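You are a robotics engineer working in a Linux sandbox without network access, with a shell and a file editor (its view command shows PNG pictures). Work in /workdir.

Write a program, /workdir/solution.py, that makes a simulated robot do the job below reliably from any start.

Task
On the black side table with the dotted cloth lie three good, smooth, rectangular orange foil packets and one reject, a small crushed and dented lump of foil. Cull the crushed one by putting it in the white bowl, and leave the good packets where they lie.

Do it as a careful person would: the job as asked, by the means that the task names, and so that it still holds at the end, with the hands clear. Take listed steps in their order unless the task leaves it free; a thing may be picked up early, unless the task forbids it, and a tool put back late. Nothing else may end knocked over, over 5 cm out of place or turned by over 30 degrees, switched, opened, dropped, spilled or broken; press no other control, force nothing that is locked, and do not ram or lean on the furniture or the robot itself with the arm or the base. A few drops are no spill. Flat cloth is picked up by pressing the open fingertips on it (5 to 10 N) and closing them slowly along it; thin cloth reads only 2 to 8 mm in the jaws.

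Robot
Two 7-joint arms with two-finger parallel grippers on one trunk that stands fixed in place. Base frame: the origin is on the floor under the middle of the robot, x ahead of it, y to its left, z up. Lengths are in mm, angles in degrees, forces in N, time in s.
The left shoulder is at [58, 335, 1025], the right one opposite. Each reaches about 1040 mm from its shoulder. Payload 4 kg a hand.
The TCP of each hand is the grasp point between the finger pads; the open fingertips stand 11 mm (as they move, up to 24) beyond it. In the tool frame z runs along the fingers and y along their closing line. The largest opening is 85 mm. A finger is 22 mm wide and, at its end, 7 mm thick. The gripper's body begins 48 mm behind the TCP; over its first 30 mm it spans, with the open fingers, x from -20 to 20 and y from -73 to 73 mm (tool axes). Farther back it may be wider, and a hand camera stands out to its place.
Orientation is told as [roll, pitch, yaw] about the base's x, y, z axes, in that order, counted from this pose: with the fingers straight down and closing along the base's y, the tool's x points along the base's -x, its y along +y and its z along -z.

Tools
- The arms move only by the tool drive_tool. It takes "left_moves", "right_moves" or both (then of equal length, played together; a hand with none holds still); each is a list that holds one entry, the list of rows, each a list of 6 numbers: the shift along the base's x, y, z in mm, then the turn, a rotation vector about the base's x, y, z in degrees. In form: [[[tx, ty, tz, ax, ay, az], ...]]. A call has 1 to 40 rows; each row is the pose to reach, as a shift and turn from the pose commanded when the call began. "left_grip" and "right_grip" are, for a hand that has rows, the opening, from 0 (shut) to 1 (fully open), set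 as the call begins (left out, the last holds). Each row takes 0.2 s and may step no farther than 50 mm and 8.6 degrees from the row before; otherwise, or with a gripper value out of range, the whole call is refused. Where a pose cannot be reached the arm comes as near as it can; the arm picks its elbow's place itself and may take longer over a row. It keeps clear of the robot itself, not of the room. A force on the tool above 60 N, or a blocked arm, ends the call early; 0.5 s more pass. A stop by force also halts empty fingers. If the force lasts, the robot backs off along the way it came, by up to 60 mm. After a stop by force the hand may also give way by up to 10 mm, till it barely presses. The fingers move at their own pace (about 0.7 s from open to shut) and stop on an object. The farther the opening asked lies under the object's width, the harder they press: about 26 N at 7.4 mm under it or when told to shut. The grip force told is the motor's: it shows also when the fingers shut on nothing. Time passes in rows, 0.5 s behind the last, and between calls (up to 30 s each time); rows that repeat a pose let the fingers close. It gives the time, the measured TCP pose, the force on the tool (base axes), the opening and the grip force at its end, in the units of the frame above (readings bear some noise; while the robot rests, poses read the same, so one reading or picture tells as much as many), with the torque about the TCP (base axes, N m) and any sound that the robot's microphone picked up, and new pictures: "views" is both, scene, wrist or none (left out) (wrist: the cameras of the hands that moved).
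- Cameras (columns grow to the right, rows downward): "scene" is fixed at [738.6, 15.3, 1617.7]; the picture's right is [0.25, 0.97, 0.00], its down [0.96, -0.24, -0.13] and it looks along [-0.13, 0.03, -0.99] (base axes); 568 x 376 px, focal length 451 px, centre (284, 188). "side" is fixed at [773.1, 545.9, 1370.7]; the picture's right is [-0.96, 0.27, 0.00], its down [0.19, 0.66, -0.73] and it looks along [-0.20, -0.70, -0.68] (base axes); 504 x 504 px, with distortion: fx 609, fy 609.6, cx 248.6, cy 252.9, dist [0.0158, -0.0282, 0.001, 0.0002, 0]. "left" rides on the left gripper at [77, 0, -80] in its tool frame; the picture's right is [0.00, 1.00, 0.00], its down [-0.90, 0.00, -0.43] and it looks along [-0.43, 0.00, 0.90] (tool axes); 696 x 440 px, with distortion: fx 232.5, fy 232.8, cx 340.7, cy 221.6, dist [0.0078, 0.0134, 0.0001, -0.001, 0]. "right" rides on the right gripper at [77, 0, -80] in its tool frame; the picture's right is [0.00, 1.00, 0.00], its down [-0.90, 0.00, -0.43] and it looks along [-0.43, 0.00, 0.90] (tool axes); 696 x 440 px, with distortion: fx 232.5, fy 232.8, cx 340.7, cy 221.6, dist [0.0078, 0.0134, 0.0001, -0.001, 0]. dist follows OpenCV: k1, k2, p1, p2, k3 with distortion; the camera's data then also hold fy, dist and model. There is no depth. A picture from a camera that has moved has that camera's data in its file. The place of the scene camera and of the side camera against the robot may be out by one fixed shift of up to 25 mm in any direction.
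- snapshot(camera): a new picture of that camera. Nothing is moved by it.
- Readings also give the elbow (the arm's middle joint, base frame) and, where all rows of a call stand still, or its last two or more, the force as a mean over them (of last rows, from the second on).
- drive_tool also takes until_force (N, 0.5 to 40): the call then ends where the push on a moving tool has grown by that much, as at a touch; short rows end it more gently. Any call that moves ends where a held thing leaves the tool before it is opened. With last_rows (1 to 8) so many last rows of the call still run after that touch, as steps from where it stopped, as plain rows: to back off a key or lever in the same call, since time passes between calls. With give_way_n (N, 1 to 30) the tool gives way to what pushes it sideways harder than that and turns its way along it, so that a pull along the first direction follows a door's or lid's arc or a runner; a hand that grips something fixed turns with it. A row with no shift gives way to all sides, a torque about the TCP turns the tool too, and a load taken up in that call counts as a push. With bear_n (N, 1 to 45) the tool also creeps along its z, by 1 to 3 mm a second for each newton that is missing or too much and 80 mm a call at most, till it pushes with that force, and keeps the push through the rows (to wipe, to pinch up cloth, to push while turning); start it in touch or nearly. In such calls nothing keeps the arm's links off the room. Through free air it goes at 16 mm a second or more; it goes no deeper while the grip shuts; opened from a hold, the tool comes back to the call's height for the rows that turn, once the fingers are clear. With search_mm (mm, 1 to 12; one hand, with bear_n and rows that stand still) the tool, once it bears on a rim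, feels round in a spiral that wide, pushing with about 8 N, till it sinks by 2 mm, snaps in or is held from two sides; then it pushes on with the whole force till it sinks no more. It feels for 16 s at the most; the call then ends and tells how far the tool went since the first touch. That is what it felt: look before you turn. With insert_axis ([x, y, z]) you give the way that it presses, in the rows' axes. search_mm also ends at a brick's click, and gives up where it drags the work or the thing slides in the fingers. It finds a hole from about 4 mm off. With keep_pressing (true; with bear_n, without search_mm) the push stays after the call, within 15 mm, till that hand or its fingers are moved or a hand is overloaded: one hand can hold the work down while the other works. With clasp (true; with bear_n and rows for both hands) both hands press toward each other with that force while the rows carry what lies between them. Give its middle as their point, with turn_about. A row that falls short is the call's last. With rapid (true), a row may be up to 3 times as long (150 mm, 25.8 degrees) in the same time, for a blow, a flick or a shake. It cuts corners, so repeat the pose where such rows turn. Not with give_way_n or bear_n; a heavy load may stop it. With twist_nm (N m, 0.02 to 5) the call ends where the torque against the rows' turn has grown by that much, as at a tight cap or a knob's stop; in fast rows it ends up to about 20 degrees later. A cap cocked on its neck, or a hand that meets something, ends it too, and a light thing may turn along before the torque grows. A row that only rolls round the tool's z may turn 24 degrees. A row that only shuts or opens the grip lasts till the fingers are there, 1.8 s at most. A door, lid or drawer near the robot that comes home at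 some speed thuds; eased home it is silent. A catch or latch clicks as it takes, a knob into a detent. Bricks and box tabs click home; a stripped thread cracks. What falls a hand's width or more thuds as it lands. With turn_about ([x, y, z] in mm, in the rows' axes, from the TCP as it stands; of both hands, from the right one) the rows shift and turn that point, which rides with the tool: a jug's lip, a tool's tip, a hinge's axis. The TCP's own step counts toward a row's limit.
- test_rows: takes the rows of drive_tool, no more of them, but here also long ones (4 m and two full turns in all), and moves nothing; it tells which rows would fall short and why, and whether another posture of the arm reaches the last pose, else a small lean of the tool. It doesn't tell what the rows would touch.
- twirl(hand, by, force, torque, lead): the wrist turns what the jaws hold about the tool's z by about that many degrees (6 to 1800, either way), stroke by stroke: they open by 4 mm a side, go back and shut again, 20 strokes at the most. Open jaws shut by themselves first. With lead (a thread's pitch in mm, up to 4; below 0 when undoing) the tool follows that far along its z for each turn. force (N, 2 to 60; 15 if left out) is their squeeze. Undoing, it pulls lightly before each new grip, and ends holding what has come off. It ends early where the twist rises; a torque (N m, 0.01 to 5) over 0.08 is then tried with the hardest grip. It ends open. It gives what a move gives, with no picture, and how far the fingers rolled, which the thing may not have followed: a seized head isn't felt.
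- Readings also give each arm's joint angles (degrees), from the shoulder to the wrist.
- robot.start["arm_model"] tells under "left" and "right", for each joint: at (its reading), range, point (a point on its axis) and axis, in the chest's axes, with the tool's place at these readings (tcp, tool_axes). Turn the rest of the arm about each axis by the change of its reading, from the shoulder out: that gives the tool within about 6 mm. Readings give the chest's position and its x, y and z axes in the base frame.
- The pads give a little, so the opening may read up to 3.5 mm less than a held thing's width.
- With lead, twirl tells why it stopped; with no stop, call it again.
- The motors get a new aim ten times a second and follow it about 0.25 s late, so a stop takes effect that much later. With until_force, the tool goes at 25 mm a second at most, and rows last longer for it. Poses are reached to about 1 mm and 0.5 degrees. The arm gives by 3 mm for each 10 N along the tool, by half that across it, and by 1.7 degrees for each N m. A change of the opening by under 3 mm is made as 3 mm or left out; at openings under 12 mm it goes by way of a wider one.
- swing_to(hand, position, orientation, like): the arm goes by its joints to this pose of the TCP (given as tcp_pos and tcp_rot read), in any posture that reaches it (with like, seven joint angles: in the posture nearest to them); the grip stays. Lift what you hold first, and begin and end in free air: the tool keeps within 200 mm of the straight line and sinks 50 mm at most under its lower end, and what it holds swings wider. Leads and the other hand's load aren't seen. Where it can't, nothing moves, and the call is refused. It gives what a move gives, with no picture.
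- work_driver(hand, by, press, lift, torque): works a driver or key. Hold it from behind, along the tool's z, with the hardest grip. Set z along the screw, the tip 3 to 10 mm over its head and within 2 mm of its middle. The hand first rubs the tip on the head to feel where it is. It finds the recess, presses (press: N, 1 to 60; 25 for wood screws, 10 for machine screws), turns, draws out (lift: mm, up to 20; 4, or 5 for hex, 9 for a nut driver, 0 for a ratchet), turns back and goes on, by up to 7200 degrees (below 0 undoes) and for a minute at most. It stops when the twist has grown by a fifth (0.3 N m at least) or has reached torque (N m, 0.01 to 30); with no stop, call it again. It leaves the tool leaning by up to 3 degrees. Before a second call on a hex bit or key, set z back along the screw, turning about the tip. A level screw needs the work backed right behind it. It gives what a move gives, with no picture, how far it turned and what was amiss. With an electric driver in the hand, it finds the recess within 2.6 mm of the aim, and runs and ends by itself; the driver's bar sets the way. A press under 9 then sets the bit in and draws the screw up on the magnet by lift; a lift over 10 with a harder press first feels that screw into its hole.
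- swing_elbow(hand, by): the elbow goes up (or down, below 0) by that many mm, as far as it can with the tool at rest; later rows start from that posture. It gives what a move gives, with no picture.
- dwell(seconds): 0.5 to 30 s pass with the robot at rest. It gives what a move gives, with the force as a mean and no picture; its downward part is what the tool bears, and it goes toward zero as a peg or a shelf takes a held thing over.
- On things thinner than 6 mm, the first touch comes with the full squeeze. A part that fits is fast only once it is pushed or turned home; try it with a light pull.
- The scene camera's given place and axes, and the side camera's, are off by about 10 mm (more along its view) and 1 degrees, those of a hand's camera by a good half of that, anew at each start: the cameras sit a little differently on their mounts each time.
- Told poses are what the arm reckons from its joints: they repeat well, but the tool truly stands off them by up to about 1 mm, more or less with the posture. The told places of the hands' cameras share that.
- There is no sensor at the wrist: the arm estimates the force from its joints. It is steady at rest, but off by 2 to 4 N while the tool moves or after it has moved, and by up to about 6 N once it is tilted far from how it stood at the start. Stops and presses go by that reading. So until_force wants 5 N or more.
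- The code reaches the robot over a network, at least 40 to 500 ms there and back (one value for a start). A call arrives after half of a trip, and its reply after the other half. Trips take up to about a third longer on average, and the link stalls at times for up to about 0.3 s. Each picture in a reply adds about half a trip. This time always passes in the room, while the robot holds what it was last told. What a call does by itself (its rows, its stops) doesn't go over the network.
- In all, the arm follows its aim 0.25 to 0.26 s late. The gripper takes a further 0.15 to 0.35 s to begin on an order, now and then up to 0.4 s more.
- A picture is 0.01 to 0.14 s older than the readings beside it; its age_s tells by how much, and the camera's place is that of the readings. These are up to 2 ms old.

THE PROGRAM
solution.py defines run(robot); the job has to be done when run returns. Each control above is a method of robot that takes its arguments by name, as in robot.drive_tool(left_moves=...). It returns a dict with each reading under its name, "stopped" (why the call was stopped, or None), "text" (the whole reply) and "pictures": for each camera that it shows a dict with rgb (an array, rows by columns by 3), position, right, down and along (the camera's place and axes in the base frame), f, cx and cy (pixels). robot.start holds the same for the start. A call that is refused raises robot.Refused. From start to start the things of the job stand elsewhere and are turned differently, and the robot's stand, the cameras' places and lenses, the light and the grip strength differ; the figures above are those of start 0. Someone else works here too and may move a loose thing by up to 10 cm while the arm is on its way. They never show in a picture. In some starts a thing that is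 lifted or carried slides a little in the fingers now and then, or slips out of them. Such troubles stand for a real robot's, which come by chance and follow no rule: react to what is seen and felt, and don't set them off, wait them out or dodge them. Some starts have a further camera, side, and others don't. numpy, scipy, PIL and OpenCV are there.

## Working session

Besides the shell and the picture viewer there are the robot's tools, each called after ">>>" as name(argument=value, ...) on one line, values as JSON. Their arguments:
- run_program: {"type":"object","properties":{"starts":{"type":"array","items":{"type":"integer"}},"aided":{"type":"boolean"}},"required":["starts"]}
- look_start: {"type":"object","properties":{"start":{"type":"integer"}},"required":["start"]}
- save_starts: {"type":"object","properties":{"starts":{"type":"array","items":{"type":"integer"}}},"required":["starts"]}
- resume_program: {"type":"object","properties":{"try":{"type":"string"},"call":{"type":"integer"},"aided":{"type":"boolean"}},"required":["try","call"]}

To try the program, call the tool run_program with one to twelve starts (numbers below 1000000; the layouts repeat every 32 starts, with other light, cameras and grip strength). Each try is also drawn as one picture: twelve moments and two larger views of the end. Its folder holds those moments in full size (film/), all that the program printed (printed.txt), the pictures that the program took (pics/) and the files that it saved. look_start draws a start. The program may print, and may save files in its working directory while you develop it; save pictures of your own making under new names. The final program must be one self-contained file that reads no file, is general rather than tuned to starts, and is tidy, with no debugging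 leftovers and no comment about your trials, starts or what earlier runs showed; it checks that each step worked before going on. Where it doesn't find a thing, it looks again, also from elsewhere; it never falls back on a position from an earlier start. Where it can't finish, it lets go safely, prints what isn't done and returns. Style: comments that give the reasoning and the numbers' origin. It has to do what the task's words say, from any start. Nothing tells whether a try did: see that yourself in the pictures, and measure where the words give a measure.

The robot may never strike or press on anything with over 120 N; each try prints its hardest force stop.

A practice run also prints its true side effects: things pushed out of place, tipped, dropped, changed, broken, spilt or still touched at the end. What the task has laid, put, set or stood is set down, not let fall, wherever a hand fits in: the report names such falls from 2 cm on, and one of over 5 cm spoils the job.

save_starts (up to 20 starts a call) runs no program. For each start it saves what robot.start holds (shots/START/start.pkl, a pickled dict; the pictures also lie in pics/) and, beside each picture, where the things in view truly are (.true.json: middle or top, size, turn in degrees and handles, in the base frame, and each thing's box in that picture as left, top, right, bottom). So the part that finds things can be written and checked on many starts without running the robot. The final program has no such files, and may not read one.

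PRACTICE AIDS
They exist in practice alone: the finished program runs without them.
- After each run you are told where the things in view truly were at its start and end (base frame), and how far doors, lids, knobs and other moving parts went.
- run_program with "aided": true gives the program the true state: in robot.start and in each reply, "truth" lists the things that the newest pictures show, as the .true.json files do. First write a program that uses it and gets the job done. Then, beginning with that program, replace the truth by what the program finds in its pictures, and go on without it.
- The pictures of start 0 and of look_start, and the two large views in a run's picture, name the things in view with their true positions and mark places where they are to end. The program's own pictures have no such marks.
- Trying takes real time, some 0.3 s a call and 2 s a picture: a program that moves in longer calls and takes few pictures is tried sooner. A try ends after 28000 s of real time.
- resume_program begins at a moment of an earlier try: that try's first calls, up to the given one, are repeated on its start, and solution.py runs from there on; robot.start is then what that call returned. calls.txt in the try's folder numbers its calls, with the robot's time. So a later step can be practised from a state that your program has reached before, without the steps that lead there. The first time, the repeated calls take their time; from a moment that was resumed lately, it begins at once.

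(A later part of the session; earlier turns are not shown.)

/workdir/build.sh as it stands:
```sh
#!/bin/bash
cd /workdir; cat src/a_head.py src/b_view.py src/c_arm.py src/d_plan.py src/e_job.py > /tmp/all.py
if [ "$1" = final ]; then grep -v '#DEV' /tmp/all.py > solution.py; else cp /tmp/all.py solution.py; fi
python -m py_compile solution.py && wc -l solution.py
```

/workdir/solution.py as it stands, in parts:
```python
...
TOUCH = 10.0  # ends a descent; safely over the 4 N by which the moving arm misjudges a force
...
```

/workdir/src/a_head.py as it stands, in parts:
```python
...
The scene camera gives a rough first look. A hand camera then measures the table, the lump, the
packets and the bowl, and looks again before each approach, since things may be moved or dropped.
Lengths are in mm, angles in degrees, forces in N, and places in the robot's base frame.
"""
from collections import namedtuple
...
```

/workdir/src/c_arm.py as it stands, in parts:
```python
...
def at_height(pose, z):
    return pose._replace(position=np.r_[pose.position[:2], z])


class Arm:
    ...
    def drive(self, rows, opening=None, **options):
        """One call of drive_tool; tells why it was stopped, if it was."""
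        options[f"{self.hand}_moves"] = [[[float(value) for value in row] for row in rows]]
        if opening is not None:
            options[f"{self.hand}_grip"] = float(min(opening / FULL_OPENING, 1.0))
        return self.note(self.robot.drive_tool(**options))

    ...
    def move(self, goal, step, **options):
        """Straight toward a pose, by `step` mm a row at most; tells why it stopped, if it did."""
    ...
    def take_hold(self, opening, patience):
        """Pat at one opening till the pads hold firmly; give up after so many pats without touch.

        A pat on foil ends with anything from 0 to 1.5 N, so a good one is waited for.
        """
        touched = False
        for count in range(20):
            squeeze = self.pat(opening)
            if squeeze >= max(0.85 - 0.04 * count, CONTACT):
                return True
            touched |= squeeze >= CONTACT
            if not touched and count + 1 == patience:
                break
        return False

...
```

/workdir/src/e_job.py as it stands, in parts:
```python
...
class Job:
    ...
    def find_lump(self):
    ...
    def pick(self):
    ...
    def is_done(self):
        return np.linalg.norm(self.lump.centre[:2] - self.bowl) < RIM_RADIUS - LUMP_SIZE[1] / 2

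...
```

>>> run_program(starts=[2059,2091,2079,2051,2075,2062], aided=true)

```text
start 2059: the program ran to its end; ended at 249 s after 117 calls; force stops 0; side effects: none; picture: runs/047_start2059/film.png
truly, at the start (base frame, mm): crumpled foil wad middle [796.0, 261.0, 717.0], turned 75.0 degrees; rag bowl middle [815.0, -25.0, 736.0], turned 109.0 degrees
truly, at the end (base frame, mm): crumpled foil wad middle [817.0, -23.0, 725.0], turned -11.0 degrees; rag bowl middle [815.0, -25.0, 736.0], turned 109.0 degrees; gold foil packet middle [950.0, 166.0, 713.0], turned -90.0 degrees
drop: left 702.0 g(l25 o75 s-5) g(l25 o75 s-5) m [0 0] 7 m [2 1] -1 52.4/0.1 51.7/0.3 51.7/0.3 51.2/1.1 f 0.73 [drop 88 from bowl] rel(c35 l25) f 0.0 Setback: the lump has slipped from the jaws
left 701.0 LUMP MOVED [  34. -171.] g(l30 o80 s-30) g(l35 o80 s-25) m [0 0] 26 m [2 2] 5 sq 53.2/0.1 52.0/0.1 51.2/0.8 f 0.96 rel(c37 l25) f 1.0 sq 0.8 The crushed lump lies in the bowl.

start 2091: the program ran to its end; ended at 285 s after 156 calls; force stops 0; side effects: none; picture: runs/047_start2091/film.png
truly, at the start (base frame, mm): crumpled foil wad middle [796.0, 261.0, 717.0], turned 75.0 degrees; rag bowl middle [815.0, -25.0, 736.0], turned 109.0 degrees; gold foil packet middle [750.0, 396.0, 713.0], turned 0.0 degrees
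truly, at the end (base frame, mm): crumpled foil wad middle [815.0, -24.0, 725.0], turned -26.0 degrees; rag bowl middle [815.0, -25.0, 736.0], turned 109.0 degrees; gold foil packet middle [951.0, 166.0, 713.0], turned -89.0 degrees
drop: left 703.0 g(l25 o75 s-5) g(l25 o75 s-5) m [1 0] 5 m [3 1] -1 52.4/0.1 51.5/0.4 51.5/0.2 51.5/0.4 51.1/1.5 f 0.86 [drop 111 from bowl] rel(c35 l25) f 0.0 Setback: the lump has slipped from the jaws
left 702.0 LUMP MOVED [  13. -174.] PUSH [809.  91.] -168 [75. 43.] -18 25 left 704.0 LUMP MOVED [62. 30.] g(l25 o75 s-25) g(l25 o80 s-25) m [1 0] 25 m [3 2] 11 g(l25 o75 s-10) m [1 0] 9 m [1 2] -1 52.4/0.1 51.5/0.4 51.5/0.4 51.5/0.1 51.1/0.9 f 0.97 rel(c35 l25) f 0.98 sq 1.2 The crushed lump lies in the bowl.

start 2079: the program ran to its end; ended at 316 s after 161 calls; force stops 0; side effects: none; picture: runs/047_start2079/film.png
truly, at the start (base frame, mm): crumpled foil wad middle [788.0, 85.0, 717.0], turned -158.0 degrees; rag bowl middle [864.0, -99.0, 736.0], turned -71.0 degrees; gold foil packet middle [800.0, 328.0, 713.0], turned 0.0 degrees
truly, at the end (base frame, mm): crumpled foil wad middle [865.0, -100.0, 725.0], turned -165.0 degrees; rag bowl middle [864.0, -99.0, 736.0], turned -71.0 degrees; gold foil packet middle [1000.0, 98.0, 713.0], turned -90.0 degrees; gold foil packet middle [800.0, 328.0, 713.0], turned 0.0 degrees
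drop: right 702.0 g(l25 o75 s0) g(l25 o75 s0) m [0 0] -1 m [-4  3] -3 52.5/0.1 51.4/0.5 51.4/0.4 51.1/0.8 51.4/0.5 51.4/0.2 51.1/0.9 f 0.96 [drop 109 from bowl] rel(c33 l25) f 0.0 Setback: the lump has slipped from the jaws
right 704.0 LUMP MOVED [ 44. -84.] PUSH [827.   4.] -155 [83. 83.] -6 40 right 703.0 LUMP MOVED [73. 62.] g(l50 o85 s-25) g(l50 o85 s-25) m [-1  0] 24 m [-1  4] 9 g(l50 o75 s-5) m [0 0] 3 m [-4  4] -2 52.2/0.1 51.4/0.6 51.4/0.4 51.1/1.2 f 0.9 rel(c39 l30) f 0.97 sq 1.3 The crushed lump lies in the bowl.

start 2051: the program ran to its end; ended at 278 s after 138 calls; force stops 0; side effects: none; picture: runs/047_start2051/film.png
truly, at the start (base frame, mm): crumpled foil wad middle [860.0, 113.0, 717.0], turned -16.0 degrees; rag bowl middle [940.0, -48.0, 736.0], turned 113.0 degrees
truly, at the end (base frame, mm): crumpled foil wad middle [919.0, 28.0, 717.0], turned 11.0 degrees; rag bowl middle [940.0, -48.0, 736.0], turned 113.0 degrees; gold foil packet middle [1019.0, 230.0, 713.0], turned 0.0 degrees; gold foil packet middle [1219.0, 0.0, 713.0], turned -90.0 degrees
drop: left 702.0 g(l25 o75 s0) g(l25 o75 s0) m [0 0] 0 m [3 1] -2 52.3/0.1 51.5/0.5 51.5/0.5 51.1/1.1 f 0.86 [drop 109 from bowl] rel(c61 l50) f 0.0 Setback: the lump has slipped from the jaws
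left 702.0 LUMP MOVED [ 56. -85.] Setback: the left hand can neither grasp the lump nor push it free
left 702.0 Setback: the left hand can neither grasp the lump nor push it free
right 703.0 Setback: the right hand can neither grasp the lump nor push it free
right 704.0 Setback: the right hand can neither grasp the lump nor push it free
right 703.0 Setback: the right hand can neither grasp the lump nor push it free
right 703.0 Setback: the right hand can neither grasp the lump nor push it free
right 704.0 Setback: the right hand can neither grasp the lump nor push it free
left 702.0 Setback: the left hand can neither grasp the lump nor push it free
left 703.0 Setback: the left hand can neither grasp the lump nor push it free
Not done: the crushed lump was not seen to lie in the bowl.

start 2075: the program ran to its end; ended at 327 s after 156 calls; force stops 0; side effects: none; picture: runs/047_start2075/film.png
truly, at the start (base frame, mm): crumpled foil wad middle [757.0, 44.0, 717.0], turned 81.0 degrees; rag bowl middle [931.0, -102.0, 736.0], turned 167.0 degrees
truly, at the end (base frame, mm): crumpled foil wad middle [930.0, -100.0, 725.0], turned -6.0 degrees; rag bowl middle [931.0, -102.0, 736.0], turned 167.0 degrees; gold foil packet middle [1074.0, 50.0, 713.0], turned -90.0 degrees
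drop: right 702.0 g(l25 o70 s0) g(l25 o75 s0) m [-1  0] -1 m [2 1] -2 52.3/0.1 51.6/0.2 51.6/0.6 51.6/0.3 51.1/1.1 f 0.82 [drop 101 from bowl] rel(c46 l35) f 0.0 Setback: the lump has slipped from the jaws
right 702.0 LUMP MOVED [ 96. -71.] PUSH [851. -25.] -138 [ 30. 113.] 21 40 right 703.0 LUMP MOVED [13. 39.] PUSH [864.  13.] -137 [23. 84.] 23 40 right 703.0 LUMP MOVED [21. 64.] g(l45 o75 s0) g(l45 o75 s0) m [0 0] -1 m [2 2] 0 52.3/0.1 51.6/0.4 51.6/0.3 51.1/1.0 f 0.89 rel(c44 l40) f 0.94 sq 1.2 The crushed lump lies in the bowl.

start 2062: the program ran to its end; ended at 260 s after 124 calls; force stops 0; side effects: none; picture: runs/047_start2062/film.png
truly, at the start (base frame, mm): crumpled foil wad middle [798.0, 50.0, 717.0], turned -175.0 degrees; rag bowl middle [701.0, -172.0, 736.0], turned 159.0 degrees; gold foil packet middle [750.0, 188.0, 713.0], turned 0.0 degrees
truly, at the end (base frame, mm): crumpled foil wad middle [701.0, -172.0, 725.0], turned -164.0 degrees; rag bowl middle [701.0, -172.0, 736.0], turned 159.0 degrees; gold foil packet middle [950.0, -42.0, 713.0], turned -90.0 degrees; gold foil packet middle [750.0, 188.0, 713.0], turned 0.0 degrees
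drop: right 703.0 g(l25 o75 s0) g(l25 o75 s0) m [-1  0] 0 m [-2  3] -1 52.4/0.1 51.5/0.8 51.5/0.4 51.1/1.3 f 0.92 [drop 112 from bowl] rel(c32 l15) f 0.0 LUMP MOVED [ -50. -116.] Setback: the lump has slipped from the jaws
right 704.0 g(l10 o85 s35) g(l10 o85 s35) m [ 0 -1] -32 m [-7  4] -10 g(l10 o75 s20) g(l10 o75 s20) m [-1 -1] -18 m [-2  3] -2 52.1/0.1 51.5/0.9 f 0.65 rel(c31 l10) f 0.76 sq 0.8 The crushed lump lies in the bowl.
```

```bash
cd /workdir; ./build.sh final; awk 'length>100' solution.py; grep -n "DEV\|truth\|VERBOSE\|MODE" solution.py; sed -n '/^def relief/,$p' solution.py
```

```text
983 solution.py
def relief(packets, bowl):
    """A map of the height of packets and bowl above the table."""
    heights = packets * PACKET_HEIGHT
    if bowl is not None:
        radii = np.linalg.norm(GRID - bowl, axis=2)
        heights = np.maximum(heights, np.interp(radii, *BOWL_PROFILE.T))
    return heights.astype(np.float32)


def cells(points):
    """The index of the map cells under points."""
    index = np.round((points[:, :2] - CORNER) / CELL).astype(int)
    return tuple(np.clip(index, 0, np.array(GRID.shape[:2]) - 1).T)


def waist(lump):
    """The lump's outline from above."""
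    return lump_parts(lump.centre, lump.heading)[0][0]


def with_lump(heights, lump):
    outline = np.array(cells(waist(lump))[::-1], np.int32).T
    return np.maximum(heights, cv2.fillConvexPoly(np.zeros_like(heights), outline, LUMP_SIZE[2]))


def elbow_room(cloth, heights):
    """A map of how far it is to the nearest packet, to the bowl or to the cloth's edge."""
    return ndimage.distance_transform_edt(cloth & (heights == 0)) * CELL


def grown(heights, margin):
    """A relief with a margin all round what stands on the table, and half of that on top."""
    heights = cv2.dilate(heights, disc(2 * margin))
    return heights + (heights > 0) * margin / 2


def headroom(points, table, heights):
    """How far points could sink before one of them meets the relief or the table."""
    return np.min(points[:, 2] - table - heights[cells(points)])


def grasp_pose(lump, table, heading, lean):
    """The pose with the pads' lowest corner just over the table and the lump's waist amid them.

    Pads that missed its middle would spin the lump away instead of turning it square.
    """
    axes = tool_axes(heading, lean)
    rise = LUMP_SIZE[2] / 2 - PAD_CLEARANCE
    sine, cosine = np.sin(np.radians(lean)), np.cos(np.radians(lean))
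    # At the waist's height a 22 mm pad reaches from behind its lowest corner to ahead of it;
    # higher up it slants back, which is worth another 2 mm.
    behind, stretch = rise * sine / cosine, min(rise / sine, 22) / cosine
    corner = np.r_[lump.centre[:2], table + PAD_CLEARANCE]
    corner += (behind - stretch / 2 + 2) * direction(heading)
    return Pose(corner - axes @ (-11, 0, tip_length(LUMP_SIZE[1])), heading, lean)


def plan_grasp(hand, lump, table, heights, earlier=None):
    """The best way for that hand to come down astride the lump, or None.

    The jaws stay level, or the light grip would squeeze the lump out from between slanting pads.
    Where reach or a neighbour demands it they may stand up to 35 degrees askew to the lump.
    An earlier plan is kept to, unless another is clearly better.
    """
    ahead = bearing(hand, lump.centre)
    reliefs = {margin: grown(with_lump(heights, lump), margin) for margin in (7.5, 4.5, 3)}
    skins = {opening: skin(hand_parts(opening)) for opening in (61, 65, 70, 75, 80, 85)}
    options = []
    for skew, half_turn, lean in product(range(-35, 36, 5), (-180, 0, 180), range(10, 56, 5)):
        turn = line_angle(lump.heading - ahead) + half_turn + skew
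        pose = grasp_pose(lump, table, ahead + turn, lean)
        if abs(turn) <= 100 and overreach(hand, pose) < 0:
            # Each term is 1 for a departure from the ideal that hardly matters.
            cost = abs(skew) / 4 + ((lean - 25) / 15) ** 2 + (turn / 70) ** 2
            if earlier:
                change = np.hypot(pose.heading - earlier.pose.heading, lean - earlier.pose.lean)
                cost += min(change / 10, 3)
            options += [(cost + (15 / margin - 2) ** 2, pose, margin) for margin in reliefs]
    for cost, pose, margin in sorted(options, key=lambda option: option[0]):
        axes = tool_axes(pose.heading, pose.lean)
        for opening, points in skins.items():
            if headroom(pose.position + points @ axes.T, table, reliefs[margin]) > 0:
                return Plan(cost, pose, opening)
    return None


def plan_stroke(hand, lump, way, length, table, heights):
    """The poses in which the shut fingers slide the lump along, touching nothing else, or None."""
    others, everything = grown(heights, 4.5), grown(with_lump(heights, lump), 4.5)
    points, ahead = skin(hand_parts(0)), bearing(hand, lump.centre)
    # The fingertips come down 20 mm behind it: half their diagonal, and 7 to spare. Most of
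    # that is made up for at the end, since it also turns a little as it is pushed.
    start = lump.centre - (np.max((lump.centre - waist(lump)) @ way) + 20) * way
    track = np.linspace(start, start + (length + 17) * way, 8)
    for turn, lean in product(sorted(range(-90, 91, 30), key=abs), (25, 10, 40, 55)):
        axes = tool_axes(ahead + turn, lean)
        level = table + 2 * PAD_CLEARANCE - np.min(points @ axes[2])
        poses = [at_height(Pose(place - tip_length(0) * axes[:, 2], ahead + turn, lean), level)
                 for place in track]
        if all(overreach(hand, pose) < 0 and headroom(pose.position + points @ axes.T, table,
                                                      others if step else everything) > 0
               for step, pose in enumerate(poses)):
            return poses
    return None


def plan_push(hand, lump, table, heights, cloth):
    """The stroke that leaves a hemmed-in lump easiest to grasp, or at least freer; else None."""
    room = elbow_room(cloth, heights)
    room_now = room[cells(lump.centre[None])][0]
    best, least = None, NO_GRASP - room_now - 10
    for length, way in product((40, 70, 100), map(direction, range(0, 360, 15))):
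        moved = lump._replace(centre=lump.centre + length * way)
        rooms = room[cells(np.linspace(lump.centre, moved.centre))]
        # On its way it may come no nearer to anything than it is, or than half its length.
        if rooms.min() < min(room_now - 3, LUMP_SIZE[0] / 2):
            continue
        stroke = plan_stroke(hand, lump, way, length, table, heights)
        if stroke:
            grasps = filter(None, [plan_grasp(other, moved, table, heights) for other in SHOULDER])
            cost = min([grasp.cost for grasp in grasps], default=NO_GRASP - rooms[-1]) + length / 40
            if cost < least:
                best, least = stroke, cost
    return best


def plan_release(hand, spot, grasp, load, table, heights):
    """The way to bring the load lowest over a spot with the hand touching nothing, or None."""
    hand_points, load_points = skin(hand_parts(RELEASE_OPENING)), skin(load)
    wide, close = grown(heights, 6), grown(heights, 1.5)
    ahead, best = bearing(hand, spot), None
    for turn, lean, shift in product(range(-60, 61, 20), range(10, 61, 5), range(-20, 21, 5)):
        axes = tool_axes(ahead + turn, lean)
        middle = np.r_[spot, table] + shift * direction(ahead + turn)
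        position = middle - axes @ load_points.mean(axis=0)
        rise = 2 - min(headroom(position + hand_points @ axes.T, table, wide),
                       headroom(position + load_points @ axes.T, table, close))
        pose = Pose(position + rise * UP, ahead + turn, lean)
        # In mm of fall. A changed lean tilts the lump, and off the middle it would slide.
        cost = rise + abs(lean - grasp.lean) / 8 + abs(shift) / 8 + abs(turn) / 30
        if overreach(hand, pose) < 0 and (best is None or cost < best.cost):
            best = Plan(cost, pose, RELEASE_OPENING)
    return best


def held_lump(lump, pose):
    """The lump in the tool frame, once the jaws have centred it and turned it square."""
    axes = tool_axes(pose.heading, pose.lean)
    centre = lump.centre - axes[:, 1] * ((lump.centre - pose.position) @ axes[:, 1])
    return [(part - pose.position) @ axes for part in lump_parts(centre, pose.heading)]


class Job:
    """What is known of the table, and the steps of the job."""

    def __init__(self, robot):
        self.robot = robot
        self.arms = {hand: Arm(robot, hand) for hand in SHOULDER}
        self.arm = None  # the one that is over the table
        self.setbacks = dict.fromkeys(SHOULDER, 0)
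        self.table = USUAL_TABLE_HEIGHT
        self.cloth = self.packets = np.zeros(GRID.shape[:2], bool)
        self.lump = self.bowl = None  # where they were last seen
        self.grasp = None  # the pose in which the lump was taken

    @property
    def heights(self):
        return relief(self.packets, self.bowl)

    @property
    def travel_height(self):
        """Of the TCP: what hangs up to 35 mm under it passes 20 mm over the bowl."""
        return self.table + BOWL_HEIGHT + 55

    def take_in(self, view):
        """Bring the maps and places up to date; gives the lump and bowl that this view shows."""
        self.cloth = max(blobs(self.cloth | view.cloth(self.table), 0), key=np.sum,
                         default=self.cloth)
        lump, packets, seen = view.foil(self.table, self.cloth)
        bowl = view.bowl(self.table, self.cloth)
        self.packets = np.where(seen, packets, self.packets)
        if lump and (lump.whole or self.lump is None):
            self.lump = lump
        self.bowl = self.bowl if bowl is None else bowl
        return lump, bowl

    def glance(self):
        """A rough look with the scene camera, the arms out of its way."""
        for arm in self.arms.values():
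            arm.stand_aside()
        self.arm = None
        self.take_in(View(self.robot.snapshot(camera="scene")["pictures"]["scene"]))

    def travel(self, goal, **options):
        """Up, across and down, so that nothing on the table is brushed."""
        self.arm.rise(self.travel_height)
        if goal.position[2] < self.travel_height - 3:
            self.arm.go(at_height(goal, self.travel_height), step=20)
        self.arm.go(goal, **options)

    def picture_from(self, pose):
        """A pose nearby does as well, since a picture comes with its camera's place."""
        self.travel(pose, slack=60, opening=None if self.arm.load else FULL_OPENING)
        return self.arm.picture()

    def look(self, pose=None):
        """A look with the hand camera, from a pose or from where the hand is."""
        picture = self.picture_from(pose) if pose else self.arm.picture()
        return self.take_in(self.arm.view(picture))

    def viewpoint(self, spot):
        """With the camera upright and 330 mm over the table, and the spot clear of the fingers."""
        heading = bearing(self.arm.hand, spot)
        position = np.r_[spot[:2], self.table + 230] - 50 * direction(heading)
        return within_reach(self.arm.hand, Pose(position, heading, 25.0))

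    def viewpoints(self, first):
        """That over the first spot, if there is one, then some all over the table's near half."""
        middle = GRID[self.cloth].mean(axis=0) if self.cloth.any() else GRID.mean(axis=(0, 1))
        spots = [middle + offset for offset in product((-150, 0), (0, 200, -200))]
        return [self.viewpoint(spot) for spot in [first] + spots if spot is not None]

    def survey(self, hand):
        """Bring that hand over the table, and measure its camera's place and the table's height."""
        arm = self.arms[hand]
        if arm is not self.arm:
            for other in self.arms.values():
                other.stand_aside()
            self.arm = arm
            arm.get_ready()
        # 100 mm apart, the next dot cannot pass for the right one within 80 mm of height.
        middle = self.viewpoints(self.lump and self.lump.centre)[0]
        aside = 50 * direction(middle.heading + 90)
        pictures = [self.picture_from(middle._replace(position=middle.position + side * aside))
                    for side in (1, -1)]
        arm.calibrate(pictures)
        views = [arm.view(picture) for picture in pictures]
        self.table = table_height(*views)
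        self.cloth = np.zeros_like(self.cloth)  # the scene camera's is too rough to be kept
        for view in views:
            self.take_in(view)

    def find_lump(self):
        for pose in self.viewpoints(self.lump and self.lump.centre):
            lump, _ = self.look(pose)
            if lump and not lump.whole:
                lump, _ = self.look(self.viewpoint(lump.centre))
            if lump and lump.whole:
                return
        self.glance()
        raise Setback("the crushed lump is not to be seen")

    def find_bowl(self):
        for pose in self.viewpoints(self.bowl):
            if self.look(pose)[1] is not None:
                return
        raise Setback("the bowl is not to be seen")

    def best_hand(self):
        """The hand with the easiest grasp and the lowest release; else one that can push."""
        def cost(hand):
            # A change of hands is worth some cost, or two setbacks of the hand at work.
            total = 3 * self.setbacks[hand] - 6 * (self.arms[hand] is self.arm)
            if self.lump is None:
                return total
            grasp = plan_grasp(hand, self.lump, self.table, self.heights)
            if grasp is None:
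                push = plan_push(hand, self.lump, self.table, self.heights, self.cloth)
                return total + NO_GRASP * (1 if push else 2)
            release = self.plan_bowl(hand, grasp.pose, held_lump(self.lump, grasp.pose))
            return total + grasp.cost + (release.cost / 3 if release else 40)

        return min(SHOULDER, key=cost)

    def plan_bowl(self, hand, grasp, load):
        if self.bowl is None:
            return None
        return plan_release(hand, self.bowl, grasp, load, self.table, self.heights)

    def push_free(self):
        """Slide a lump that cannot be grasped to where it can."""
        arm = self.arm
        stroke = plan_push(arm.hand, self.lump, self.table, self.heights, self.cloth)
        if stroke is None:
            raise Setback(f"the {arm.hand} hand can neither grasp the lump nor push it free")
        self.travel(at_height(stroke[0], self.travel_height), opening=0)
        if arm.lower(stroke[0]) < 3:
            arm.move(stroke[-1], step=4, until_force=TOUCH)
            arm.shift(stroke[0].position - stroke[1].position)  # off it, before rising
        arm.rise(self.travel_height)

    def straddle(self):
        """Bring the open jaws down astride the lump, and get it square and centred in them."""
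        arm, plan = self.arm, None
        for _ in range(16):
            plan = plan_grasp(arm.hand, self.lump, self.table, self.heights, plan)
            if plan is None:
                raise Setback(f"the {arm.hand} hand has no way to the lump")
            # From here the fingertips clear the lump by 20 mm and the camera sees all of it.
            hover = at_height(plan.pose, plan.pose.position[2] + 45)
            if arm.is_at(hover, slack=20):
                arm.go(hover, opening=plan.opening)
                short = arm.lower(plan.pose)
                if short < 3 and self.square_up():
                    return
                if 3 <= short < 15:  # a touch too low for a packet or the lump: it is the table
                    self.table += short + PAD_CLEARANCE
                arm.set_jaws(plan.opening)
                arm.rise(hover.position[2])
            else:
                self.travel(hover, opening=FULL_OPENING, until_force=TOUCH)
            lump, _ = self.look()
            if not (lump and lump.whole):
                self.find_lump()
        raise Setback("the lump does not come to lie between the jaws")

    def misfit(self):
        """Look by how many mm and degrees the lump lies off its place between the jaws."""
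        pose, (lump, _) = self.arm.pose, self.look()
        if lump is None:
            return np.inf, np.inf
        self.lump = lump
        ideal = grasp_pose(lump, self.table, pose.heading, pose.lean)
        return (np.linalg.norm(ideal.position - pose.position),
                abs(line_angle(lump.heading - pose.heading)))

    def square_up(self):
        """Nudge the lump, if it lies between the jaws; tells whether it can then be gripped."""
        offset, skew = self.misfit()
        if offset > 8 or skew > 42:
            return False
        # Between pads 20 mm long it spans a third of a mm more for each degree of skew.
        loose = LUMP_SIZE[1] + skew / 3 + 3.5
        for opening in (loose + 3.3, loose):
            self.arm.shuffle(opening)
        offset, skew = self.misfit()
        return offset < 7 and skew < 7

    def look_at_load(self):
        """See whether the jaws still hold the lump; gives the bowl, if that is in view too."""
        arm = self.arm
        view = arm.view(arm.picture())
        points = skin(arm.load)
        core = 0.8 * points + 0.2 * points.mean(axis=0)
        if not view.shows_foil(arm.position + core @ arm.axes.T, self.table, self.cloth):
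            arm.load = []
        return self.take_in(view)[1]

    def pick(self):
        arm = self.arm
        self.straddle()
        arm.close_lightly()
        self.grasp, arm.load = arm.pose, held_lump(self.lump, arm.pose)
        arm.rise(self.travel_height)
        self.look_at_load()
        if not arm.load:
            raise Setback("the lump has not come up with the jaws")

    def lower_and_open(self, plan):
        """Tells whether the lump was let go; that is not done where it would fall over 15 mm."""
        arm = self.arm
        if arm.lower(plan.pose) < 15:
            arm.set_jaws(plan.opening)
            arm.load = []
        arm.rise(self.travel_height)
        return not arm.load

    def put_in_bowl(self):
        """Carry the lump over the bowl, look whether that is still there, and set the lump down."""
        arm, confirmed = self.arm, False
        for _ in range(5):
            aim, plan = self.bowl, self.plan_bowl(arm.hand, self.grasp, arm.load)
            if plan is None:
                raise Setback(f"the {arm.hand} hand does not reach into the bowl")
            self.travel(at_height(plan.pose, self.travel_height), step=20)
            bowl = self.look_at_load()
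            if not arm.load:
                raise Setback("the lump has slipped from the jaws")
            in_place = confirmed if bowl is None else np.linalg.norm(bowl - aim) < 6
            if in_place and self.lower_and_open(plan):
                return
            if bowl is None:  # gone, or hidden by the hand: look from higher up
                self.find_bowl()
                confirmed = np.linalg.norm(self.bowl - aim) < 6
        raise Setback("the lump cannot be brought down into the bowl")

    def set_down(self):
        """Put a held lump on free cloth where both hands reach well, for either to take it up."""
        arm = self.arm
        room = elbow_room(self.cloth, self.heights)
        # 70 mm of room take the lump and the open fingers; 800 mm ahead both arms lean little.
        badness = 10 * np.maximum(70 - room, 0) + np.linalg.norm(GRID - (800, 0), axis=2)
        spot = GRID[np.unravel_index(np.argmin(badness), badness.shape)]
        plan = plan_release(arm.hand, spot, self.grasp, arm.load, self.table, self.heights)
        plan = plan or Plan(0, self.grasp, RELEASE_OPENING)
        self.travel(at_height(plan.pose, self.travel_height), step=20)
        if not self.lower_and_open(plan):
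            raise Setback("the lump cannot be set down")
        self.lump = self.lump._replace(centre=np.r_[plan.pose.position[:2], self.lump.centre[2]])

    def let_go(self):
        """Get the hand up and empty, from whatever state a setback has left it in."""
        arm = self.arm
        if arm is None:
            return
        if not arm.load and arm.opening < RELEASE_OPENING - 1:
            arm.set_jaws(RELEASE_OPENING)
        arm.rise(self.travel_height)
        if arm.load:
            self.look_at_load()
        if arm.load:
            self.set_down()

    def is_done(self):
        return np.linalg.norm(self.lump.centre[:2] - self.bowl) < RIM_RADIUS - LUMP_SIZE[1] / 2

    def attempt(self):
        """One go at the job, from whatever state; tells whether the lump is seen in the bowl."""
        self.let_go()
        self.survey(self.best_hand())
        self.find_bowl()
        self.find_lump()
        if self.is_done():
            return True
        if self.best_hand() != self.arm.hand:
            raise Setback("the other hand is better placed")
        if plan_grasp(self.arm.hand, self.lump, self.table, self.heights) is None:
            self.push_free()
            return False
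        self.pick()
        self.put_in_bowl()
        lump, bowl = self.look(self.viewpoint(self.bowl))
        return lump is not None and bowl is not None and self.is_done()

    def guarded(self, step):
        """Do a step; a setback in it is told, and counts against the hand at work."""
        try:
            return step()
        except (Setback, self.robot.Refused) as setback:
            print(f"Setback: {setback}")
            if self.arm:
                self.setbacks[self.arm.hand] += 1
            return False


def run(robot):
    job = Job(robot)
    job.guarded(job.glance)
    done = any(job.guarded(job.attempt) for _ in range(10))
    job.guarded(job.let_go)
    print("The crushed lump lies in the bowl." if done else
          "Not done: the crushed lump was not seen to lie in the bowl.")
```

```bash
cd /workdir; python - <<'E'
def sub(f,*pairs):
    s=open(f).read()
    for a,b in pairs:
        assert s.count(a)==1,(f,a)
        s=s.replace(a,b)
    open(f,'w').write(s)
sub('src/e_job.py',('"""Tells whether the lump was let go; that is not done where it would fall over 15 mm."""',
 '"""Tells whether the lump was let go: a hand that is held up by 15 mm or more keeps it."""'),
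('''    def pick(self):
''','''    def pick(self):
        """Take the lump lightly, lift it, and see that it has come along."""
'''),
('''    def is_done(self):
''','''    def is_done(self):
        """Whether the lump was last seen inside the bowl's rim by half its own width."""
'''),
('''    def find_lump(self):
''','''    def find_lump(self):
        """Look from place after place till all of the lump is seen; else ask the scene camera."""
'''))
sub('src/c_arm.py',('A pat on foil ends with anything from 0 to 1.5 N, so a good one is waited for.',
 'The jaws stop a few tenths of a mm differently each time, which on foil makes 0 to 1.5 N.'))
sub('src/a_head.py',('''packets and the bowl, and looks again before each approach, since things may be moved or dropped.
''','''packets and the bowl, and looks again before each approach, since things may be moved or dropped.
Foil takes no hard grip, so the lump is nudged square between the pads and held with about 1 N.
'''))
E
./build.sh final; awk 'length>100' solution.py; grep -c "DEV" solution.py; md5sum solution.py; python - <<'E'
import ast,re
src=open('/workdir/solution.py').read(); t=ast.parse(src)
names=[n.name for n in ast.walk(t) if isinstance(n,(ast.FunctionDef,ast.ClassDef))]+[x.id for n in t.body if isinstance(n,ast.Assign) for x in n.targets]
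print('unused:',[n for n in names if len(re.findall(r'\b'+n+r'\b',src))<2])
E
sed -n '/^class Arm/,/^def relief/p' solution.py
```

```text
987 solution.py
0
5495e3b87273e72464a8e32216d77608  solution.py
unused: ['run']
class Arm:
    """One arm with its jaws and its camera."""

    def __init__(self, robot, hand):
        self.robot, self.hand = robot, hand
        self.camera_shift = np.zeros(3)  # the camera's true place less the told one, in tool axes
        self.load = []  # what the jaws hold, as convex parts in the tool frame
        self.note(robot.start)

    def note(self, reply):
        self.position = np.array(reply[f"{self.hand}_tcp_pos"])
        turn = Rotation.from_euler("xyz", reply[f"{self.hand}_tcp_rot"], degrees=True)
        self.axes = turn.as_matrix() @ STRAIGHT_DOWN
        self.opening = reply[f"{self.hand}_opening"]
        self.squeeze = reply[f"{self.hand}_finger_force"]
        return reply.get("stopped")

    @property
    def pose(self):
        heading = np.degrees(np.arctan2(self.axes[0, 1], -self.axes[1, 1]))
        lean = np.degrees(np.arctan2(self.axes[:, 2] @ direction(heading), -self.axes[2, 2]))
        return Pose(self.position, heading, lean)

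    def drive(self, rows, opening=None, **options):
        """One call of drive_tool; tells why it was stopped, if it was."""
        options[f"{self.hand}_moves"] = [[[float(value) for value in row] for row in rows]]
        if opening is not None:
            options[f"{self.hand}_grip"] = float(min(opening / FULL_OPENING, 1.0))
        return self.note(self.robot.drive_tool(**options))

    def set_jaws(self, opening):
        return self.drive(np.zeros((4, 6)), opening)

    def move(self, goal, step, **options):
        """Straight toward a pose, by `step` mm a row at most; tells why it stopped, if it did."""
        start = self.pose
        changes = [np.subtract(end, begin) for begin, end in zip(start, goal)]
        # 5 degrees each of heading and lean stay under the 8.6 that a row may turn.
        count = int(max(np.linalg.norm(changes[0]) / step, *np.abs(changes[1:]) / 5)) + 1
        path = [within_reach(self.hand, Pose(*[a + share * b for a, b in zip(start, changes)]))
                for share in np.r_[1:count, count, count, count] / count]  # it rests at the end
        for first in range(0, len(path), 20):
            rows = [np.r_[pose.position - self.position, self.turn_to(pose)]
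                    for pose in path[first:first + 20]]
            stopped = self.drive(rows, **options)
            if stopped:
                return stopped
        return None

    def is_at(self, pose, slack):
        """Whether the hand is within so many mm of a pose, and within half as many degrees."""
        return (np.linalg.norm(pose.position - self.position) < slack
                and np.linalg.norm(self.turn_to(pose)) < slack / 2)

    def go(self, goal, step=30.0, slack=2.0, **options):
        """Go to a pose through free air, and check that it is reached."""
        goal = within_reach(self.hand, goal)
        for _ in range(3):
            stopped = self.move(goal, step, **options)
            if stopped:
                raise Setback(stopped)
            if self.is_at(goal, slack):
                return
        raise Setback(f"the {self.hand} hand does not get to its pose")

    def lower(self, goal):
        """Sink gently to a pose; gives the mm by which a touch has kept the hand from it."""
        stopped = self.move(goal, 4, until_force=TOUCH)
        return np.linalg.norm(goal.position - self.position)

    def rise(self, height):
        """Straight up. A stop on the way only means that something has come free of the hand."""
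        for _ in range(3):
            if self.position[2] < height - 3:
                stopped = self.move(at_height(self.pose, height), 12)

    def turn_to(self, pose):
        turn = tool_axes(pose.heading, pose.lean) @ self.axes.T
        return Rotation.from_matrix(turn).as_rotvec(degrees=True)

    def shift(self, by):
        """Move the hand as it stands, whatever its posture."""
        count = int(np.linalg.norm(by) / 30) + 1
        self.drive([np.r_[by * (row + 1) / count, 0, 0, 0] for row in range(count)])

    def stand_aside(self):
        """Out to its own shoulder's side and back, clear of the other arm and of the table."""
        side = np.sign(SHOULDER[self.hand][1])
        x, y, z = self.position
        goal = np.array([min(x, 500), side * max(side * y, 380), max(z, 1000)])
        if np.linalg.norm(goal - self.position) > 20:
            self.shift(goal - self.position)

    def get_ready(self):
        """Swing to elbow up and camera on top, from where the wrist can turn far either way."""
        side = np.sign(SHOULDER[self.hand][1])
        ready = Pose(np.array([600.0, side * 250, 1000.0]), -side * 10, 25.0)
        turn = Rotation.from_matrix(tool_axes(ready.heading, ready.lean) @ STRAIGHT_DOWN)
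        self.set_jaws(FULL_OPENING)
        stopped = self.note(self.robot.swing_to(
            hand=self.hand, position=ready.position.tolist(),
            orientation=turn.as_euler("xyz", degrees=True).tolist(),
            like=[10, 30, 0, 80, 0, 50, 0]))
        if stopped:
            raise Setback(stopped)

    def picture(self):
        """A new picture of the hand camera, with the hand's state beside the camera's data."""
        picture = self.robot.snapshot(camera=self.hand)["pictures"][self.hand]
        return dict(picture, tcp=self.position, tool=self.axes, opening=self.opening)

    def view(self, picture):
        """The picture from the camera's true place, blind where fingers or a load are."""
        tcp, tool = picture["tcp"], picture["tool"]
        parts = hand_parts(picture["opening"])[:-1] + self.load
        return View(dict(picture, position=picture["position"] + tool @ self.camera_shift),
                    [tcp + part @ tool.T for part in parts])

    def calibrate(self, pictures):
        """Find the camera's true place: the shift that lays the pads' edges on the pictures'.

        The told place is off by about 6 mm, and 9 along the fingers; three times that is searched.
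        """
        def contrast(picture, shifts):
            view = View(picture)
            image = cv2.GaussianBlur(np.log(view.grey + 10), (0, 0), 0.7)
            points, across = pad_edges(picture["opening"])
            samples = []
            for side in (0.6, -0.6):  # about a pixel to either side of each edge
                local = (points + side * across).reshape(-1, 3) - shifts[:, None]
                pixels = view.project(picture["tcp"] + local @ picture["tool"].T)
                samples.append(sample(image, pixels))
            steps = (samples[0] - samples[1]).reshape(len(shifts), *points.shape[:2]).mean(axis=1)
            return np.sqrt(np.maximum(steps, 0)).sum(axis=1)  # the root lets faint edges count

        best, grid = np.zeros(3), np.array(list(product(range(-15, 16), repeat=3)))
        for spacing in ((1.2, 1.2, 1.8), 0.2):
            shifts = best + grid * spacing
            best = shifts[np.argmax(sum(contrast(picture, shifts) for picture in pictures))]
        self.camera_shift = best

    def shuffle(self, opening):
        """Nudge the lump to and fro with the open pads, which turns it square to them.

        Squeezing would not: rubber pads hold it askew, till it creeps round and drops out. A
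        stroke turns it by about 0.4 degrees for each mm that it is pushed.
        """
        sway = 7 * np.sin(np.linspace(0, 4 * np.pi, 21))
        rows = [np.r_[by * self.axes[:, 1], 0, 0, 0] for by in np.r_[0, 0, 0, sway, 0]]
        self.drive(rows, opening)

    def pat(self, opening):
        """Close to an opening from 3.6 mm wider, as the jaws make no step under 3 mm.

        Gives the grip force as a mean of four readings: one alone is off by up to 0.4 N.
        """
        self.set_jaws(opening + 3.6)
        self.set_jaws(opening)
        readings = [self.squeeze]
        for _ in range(3):
            self.note(self.robot.dwell(seconds=0.5))
            readings.append(self.squeeze)
        return np.mean(readings)

    def take_hold(self, opening, patience):
        """Pat at one opening till the pads hold firmly; give up after so many pats without touch.

        The jaws stop a few tenths of a mm differently each time, which on foil makes 0 to 1.5 N.
        """
        touched = False
        for count in range(20):
            squeeze = self.pat(opening)
            if squeeze >= max(0.85 - 0.04 * count, CONTACT):
                return True
            touched |= squeeze >= CONTACT
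            if not touched and count + 1 == patience:
                break
        return False

    def close_lightly(self):
        """Feel for the lump a millimetre at a time, and hold it with about 1 N.

        Asked for over 1 mm under its width, the jaws would crush it further with 20 N. They close
        to whole millimetres, and asked for 0.2 less than one they end firmest on it.
        """
        _, width, height = LUMP_SIZE
        for opening in width + np.array([2, 1, 0]) - 0.2:
            for _ in range(5):
                if self.pat(opening) < CONTACT:
                    break
                self.shuffle(opening + 3.6)  # it is wider than it should be, so it lies askew
            else:
                if self.take_hold(opening, patience=3):
                    return
        # It is expected just under its width; it is narrower if dented or standing on its side.
        for step, opening in enumerate(np.arange(width - 1, height - 5, -1) - 0.2):
            if self.take_hold(opening, patience=3 if step else 8):
                return
        raise Setback("the jaws do not find the lump")


def relief(packets, bowl):
```

>>> run_program(starts=[300000,300001,300002,300003,300004,300005,300006,300007,300008,300009,300010,300011])

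```text
start 300000: the program ran to its end; ended at 135 s after 62 calls; force stops 0; side effects: none; picture: runs/048_start300000/film.png
truly, at the start (base frame, mm): crumpled foil wad middle [813.0, 161.0, 717.0], turned 173.0 degrees; rag bowl middle [768.0, -61.0, 736.0], turned 125.0 degrees
truly, at the end (base frame, mm): crumpled foil wad middle [768.0, -64.0, 725.0], turned 153.0 degrees; rag bowl middle [768.0, -61.0, 736.0], turned 125.0 degrees; gold foil packet middle [1000.0, 139.0, 713.0], turned -90.0 degrees
The crushed lump lies in the bowl.

start 300001: the program ran to its end; ended at 148 s after 71 calls; force stops 0; side effects: none; picture: runs/048_start300001/film.png
truly, at the start (base frame, mm): crumpled foil wad middle [887.0, -38.0, 717.0], turned 95.0 degrees; rag bowl middle [746.0, -220.0, 736.0], turned 49.0 degrees; gold foil packet middle [800.0, 170.0, 713.0], turned 0.0 degrees
truly, at the end (base frame, mm): crumpled foil wad middle [746.0, -221.0, 725.0], turned 134.0 degrees; rag bowl middle [746.0, -220.0, 736.0], turned 49.0 degrees; gold foil packet middle [1000.0, -60.0, 713.0], turned -90.0 degrees; gold foil packet middle [800.0, 170.0, 713.0], turned 0.0 degrees
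The crushed lump lies in the bowl.

start 300002: the program ran to its end; ended at 133 s after 57 calls; force stops 0; side effects: none; picture: runs/048_start300002/film.png
truly, at the start (base frame, mm): crumpled foil wad middle [849.0, 114.0, 717.0], turned 122.0 degrees; rag bowl middle [842.0, -66.0, 736.0], turned 106.0 degrees
truly, at the end (base frame, mm): crumpled foil wad middle [851.0, -73.0, 730.0], turned 153.0 degrees; rag bowl middle [842.0, -66.0, 736.0], turned 106.0 degrees; gold foil packet middle [1094.0, 50.0, 713.0], turned -90.0 degrees; gold foil packet middle [894.0, 280.0, 713.0], turned 0.0 degrees
The crushed lump lies in the bowl.

start 300003: the program ran to its end; ended at 132 s after 65 calls; force stops 0; side effects: none; picture: runs/048_start300003/film.png
truly, at the start (base frame, mm): crumpled foil wad middle [860.0, 113.0, 717.0], turned -16.0 degrees; rag bowl middle [940.0, -48.0, 736.0], turned 113.0 degrees
truly, at the end (base frame, mm): crumpled foil wad middle [951.0, -51.0, 731.0], turned -25.0 degrees; rag bowl middle [940.0, -48.0, 736.0], turned 113.0 degrees; gold foil packet middle [1019.0, 230.0, 713.0], turned 0.0 degrees
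The crushed lump lies in the bowl.

start 300004: the program ran to its end; ended at 121 s after 65 calls; force stops 0; side effects: none; picture: runs/048_start300004/film.png
truly, at the start (base frame, mm): crumpled foil wad middle [854.0, 103.0, 717.0], turned 0.0 degrees; rag bowl middle [865.0, -147.0, 736.0], turned 179.0 degrees
truly, at the end (base frame, mm): crumpled foil wad middle [877.0, -153.0, 732.0], turned -31.0 degrees; rag bowl middle [865.0, -147.0, 736.0], turned 179.0 degrees; gold foil packet middle [1084.0, 50.0, 713.0], turned -90.0 degrees; gold foil packet middle [884.0, 280.0, 713.0], turned 0.0 degrees
The crushed lump lies in the bowl.

start 300005: the program ran to its end; ended at 110 s after 56 calls; force stops 0; side effects: none; picture: runs/048_start300005/film.png
truly, at the start (base frame, mm): crumpled foil wad middle [825.0, 179.0, 717.0], turned 126.0 degrees; rag bowl middle [944.0, -50.0, 736.0], turned -15.0 degrees
truly, at the end (base frame, mm): crumpled foil wad middle [944.0, -52.0, 725.0], turned 154.0 degrees; rag bowl middle [944.0, -50.0, 736.0], turned -15.0 degrees; gold foil packet middle [1105.0, 50.0, 713.0], turned -90.0 degrees; gold foil packet middle [905.0, 280.0, 713.0], turned 0.0 degrees; gold foil packet middle [1105.0, 250.0, 713.0], turned -70.0 degrees
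The crushed lump lies in the bowl.

start 300006: the program ran to its end; ended at 121 s after 58 calls; force stops 0; side effects: none; picture: runs/048_start300006/film.png
truly, at the start (base frame, mm): crumpled foil wad middle [689.0, 296.0, 717.0], turned 174.0 degrees; rag bowl middle [866.0, -31.0, 736.0], turned -119.0 degrees
truly, at the end (base frame, mm): crumpled foil wad middle [873.0, -38.0, 729.0], turned 156.0 degrees; rag bowl middle [866.0, -31.0, 736.0], turned -119.0 degrees; gold foil packet middle [950.0, 160.0, 713.0], turned -90.0 degrees
The crushed lump lies in the bowl.

start 300007: the program ran to its end; ended at 122 s after 56 calls; force stops 0; side effects: none; picture: runs/048_start300007/film.png
truly, at the start (base frame, mm): crumpled foil wad middle [777.0, 262.0, 717.0], turned -157.0 degrees; rag bowl middle [777.0, -56.0, 736.0], turned 141.0 degrees; gold foil packet middle [750.0, 369.0, 713.0], turned 0.0 degrees
truly, at the end (base frame, mm): crumpled foil wad middle [777.0, -58.0, 725.0], turned 157.0 degrees; rag bowl middle [777.0, -56.0, 736.0], turned 141.0 degrees; gold foil packet middle [950.0, 139.0, 713.0], turned -90.0 degrees
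The crushed lump lies in the bowl.

start 300008: the program ran to its end; ended at 144 s after 70 calls; force stops 0; side effects: none; picture: runs/048_start300008/film.png
truly, at the start (base frame, mm): crumpled foil wad middle [919.0, 185.0, 717.0], turned -32.0 degrees; rag bowl middle [898.0, -4.0, 736.0], turned -14.0 degrees
truly, at the end (base frame, mm): crumpled foil wad middle [909.0, -8.0, 731.0], turned -23.0 degrees; rag bowl middle [898.0, -4.0, 736.0], turned -14.0 degrees; gold foil packet middle [927.0, 280.0, 713.0], turned 0.0 degrees; gold foil packet middle [1127.0, 50.0, 713.0], turned -90.0 degrees; gold foil packet middle [1127.0, 250.0, 713.0], turned -70.0 degrees
The crushed lump lies in the bowl.

start 300009: the program ran to its end; ended at 109 s after 52 calls; force stops 0; side effects: none; picture: runs/048_start300009/film.png
truly, at the start (base frame, mm): crumpled foil wad middle [766.0, 158.0, 717.0], turned -113.0 degrees; rag bowl middle [934.0, -156.0, 736.0], turned 75.0 degrees; gold foil packet middle [761.0, 280.0, 714.0], turned 0.0 degrees
truly, at the end (base frame, mm): crumpled foil wad middle [935.0, -158.0, 725.0], turned -165.0 degrees; rag bowl middle [934.0, -156.0, 736.0], turned 75.0 degrees; gold foil packet middle [961.0, 50.0, 713.0], turned -90.0 degrees; gold foil packet middle [761.0, 280.0, 714.0], turned 0.0 degrees
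The crushed lump lies in the bowl.

start 300010: the program ran to its end; ended at 121 s after 68 calls; force stops 0; side effects: none; picture: runs/048_start300010/film.png
truly, at the start (base frame, mm): crumpled foil wad middle [714.0, 209.0, 717.0], turned 83.0 degrees; rag bowl middle [881.0, -36.0, 736.0], turned -103.0 degrees
truly, at the end (base frame, mm): crumpled foil wad middle [894.0, -30.0, 732.0], turned 19.0 degrees; rag bowl middle [881.0, -36.0, 736.0], turned -103.0 degrees; gold foil packet middle [1000.0, 157.0, 713.0], turned -90.0 degrees
The crushed lump lies in the bowl.

start 300011: the program ran to its end; ended at 137 s after 73 calls; force stops 0; side effects: none; picture: runs/048_start300011/film.png
truly, at the start (base frame, mm): crumpled foil wad middle [796.0, 261.0, 717.0], turned 75.0 degrees; rag bowl middle [815.0, -25.0, 736.0], turned 109.0 degrees; gold foil packet middle [750.0, 396.0, 713.0], turned 0.0 degrees
truly, at the end (base frame, mm): crumpled foil wad middle [815.0, -24.0, 725.0], turned -24.0 degrees; rag bowl middle [815.0, -25.0, 736.0], turned 109.0 degrees; gold foil packet middle [950.0, 166.0, 713.0], turned -90.0 degrees
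The crushed lump lies in the bowl.
```

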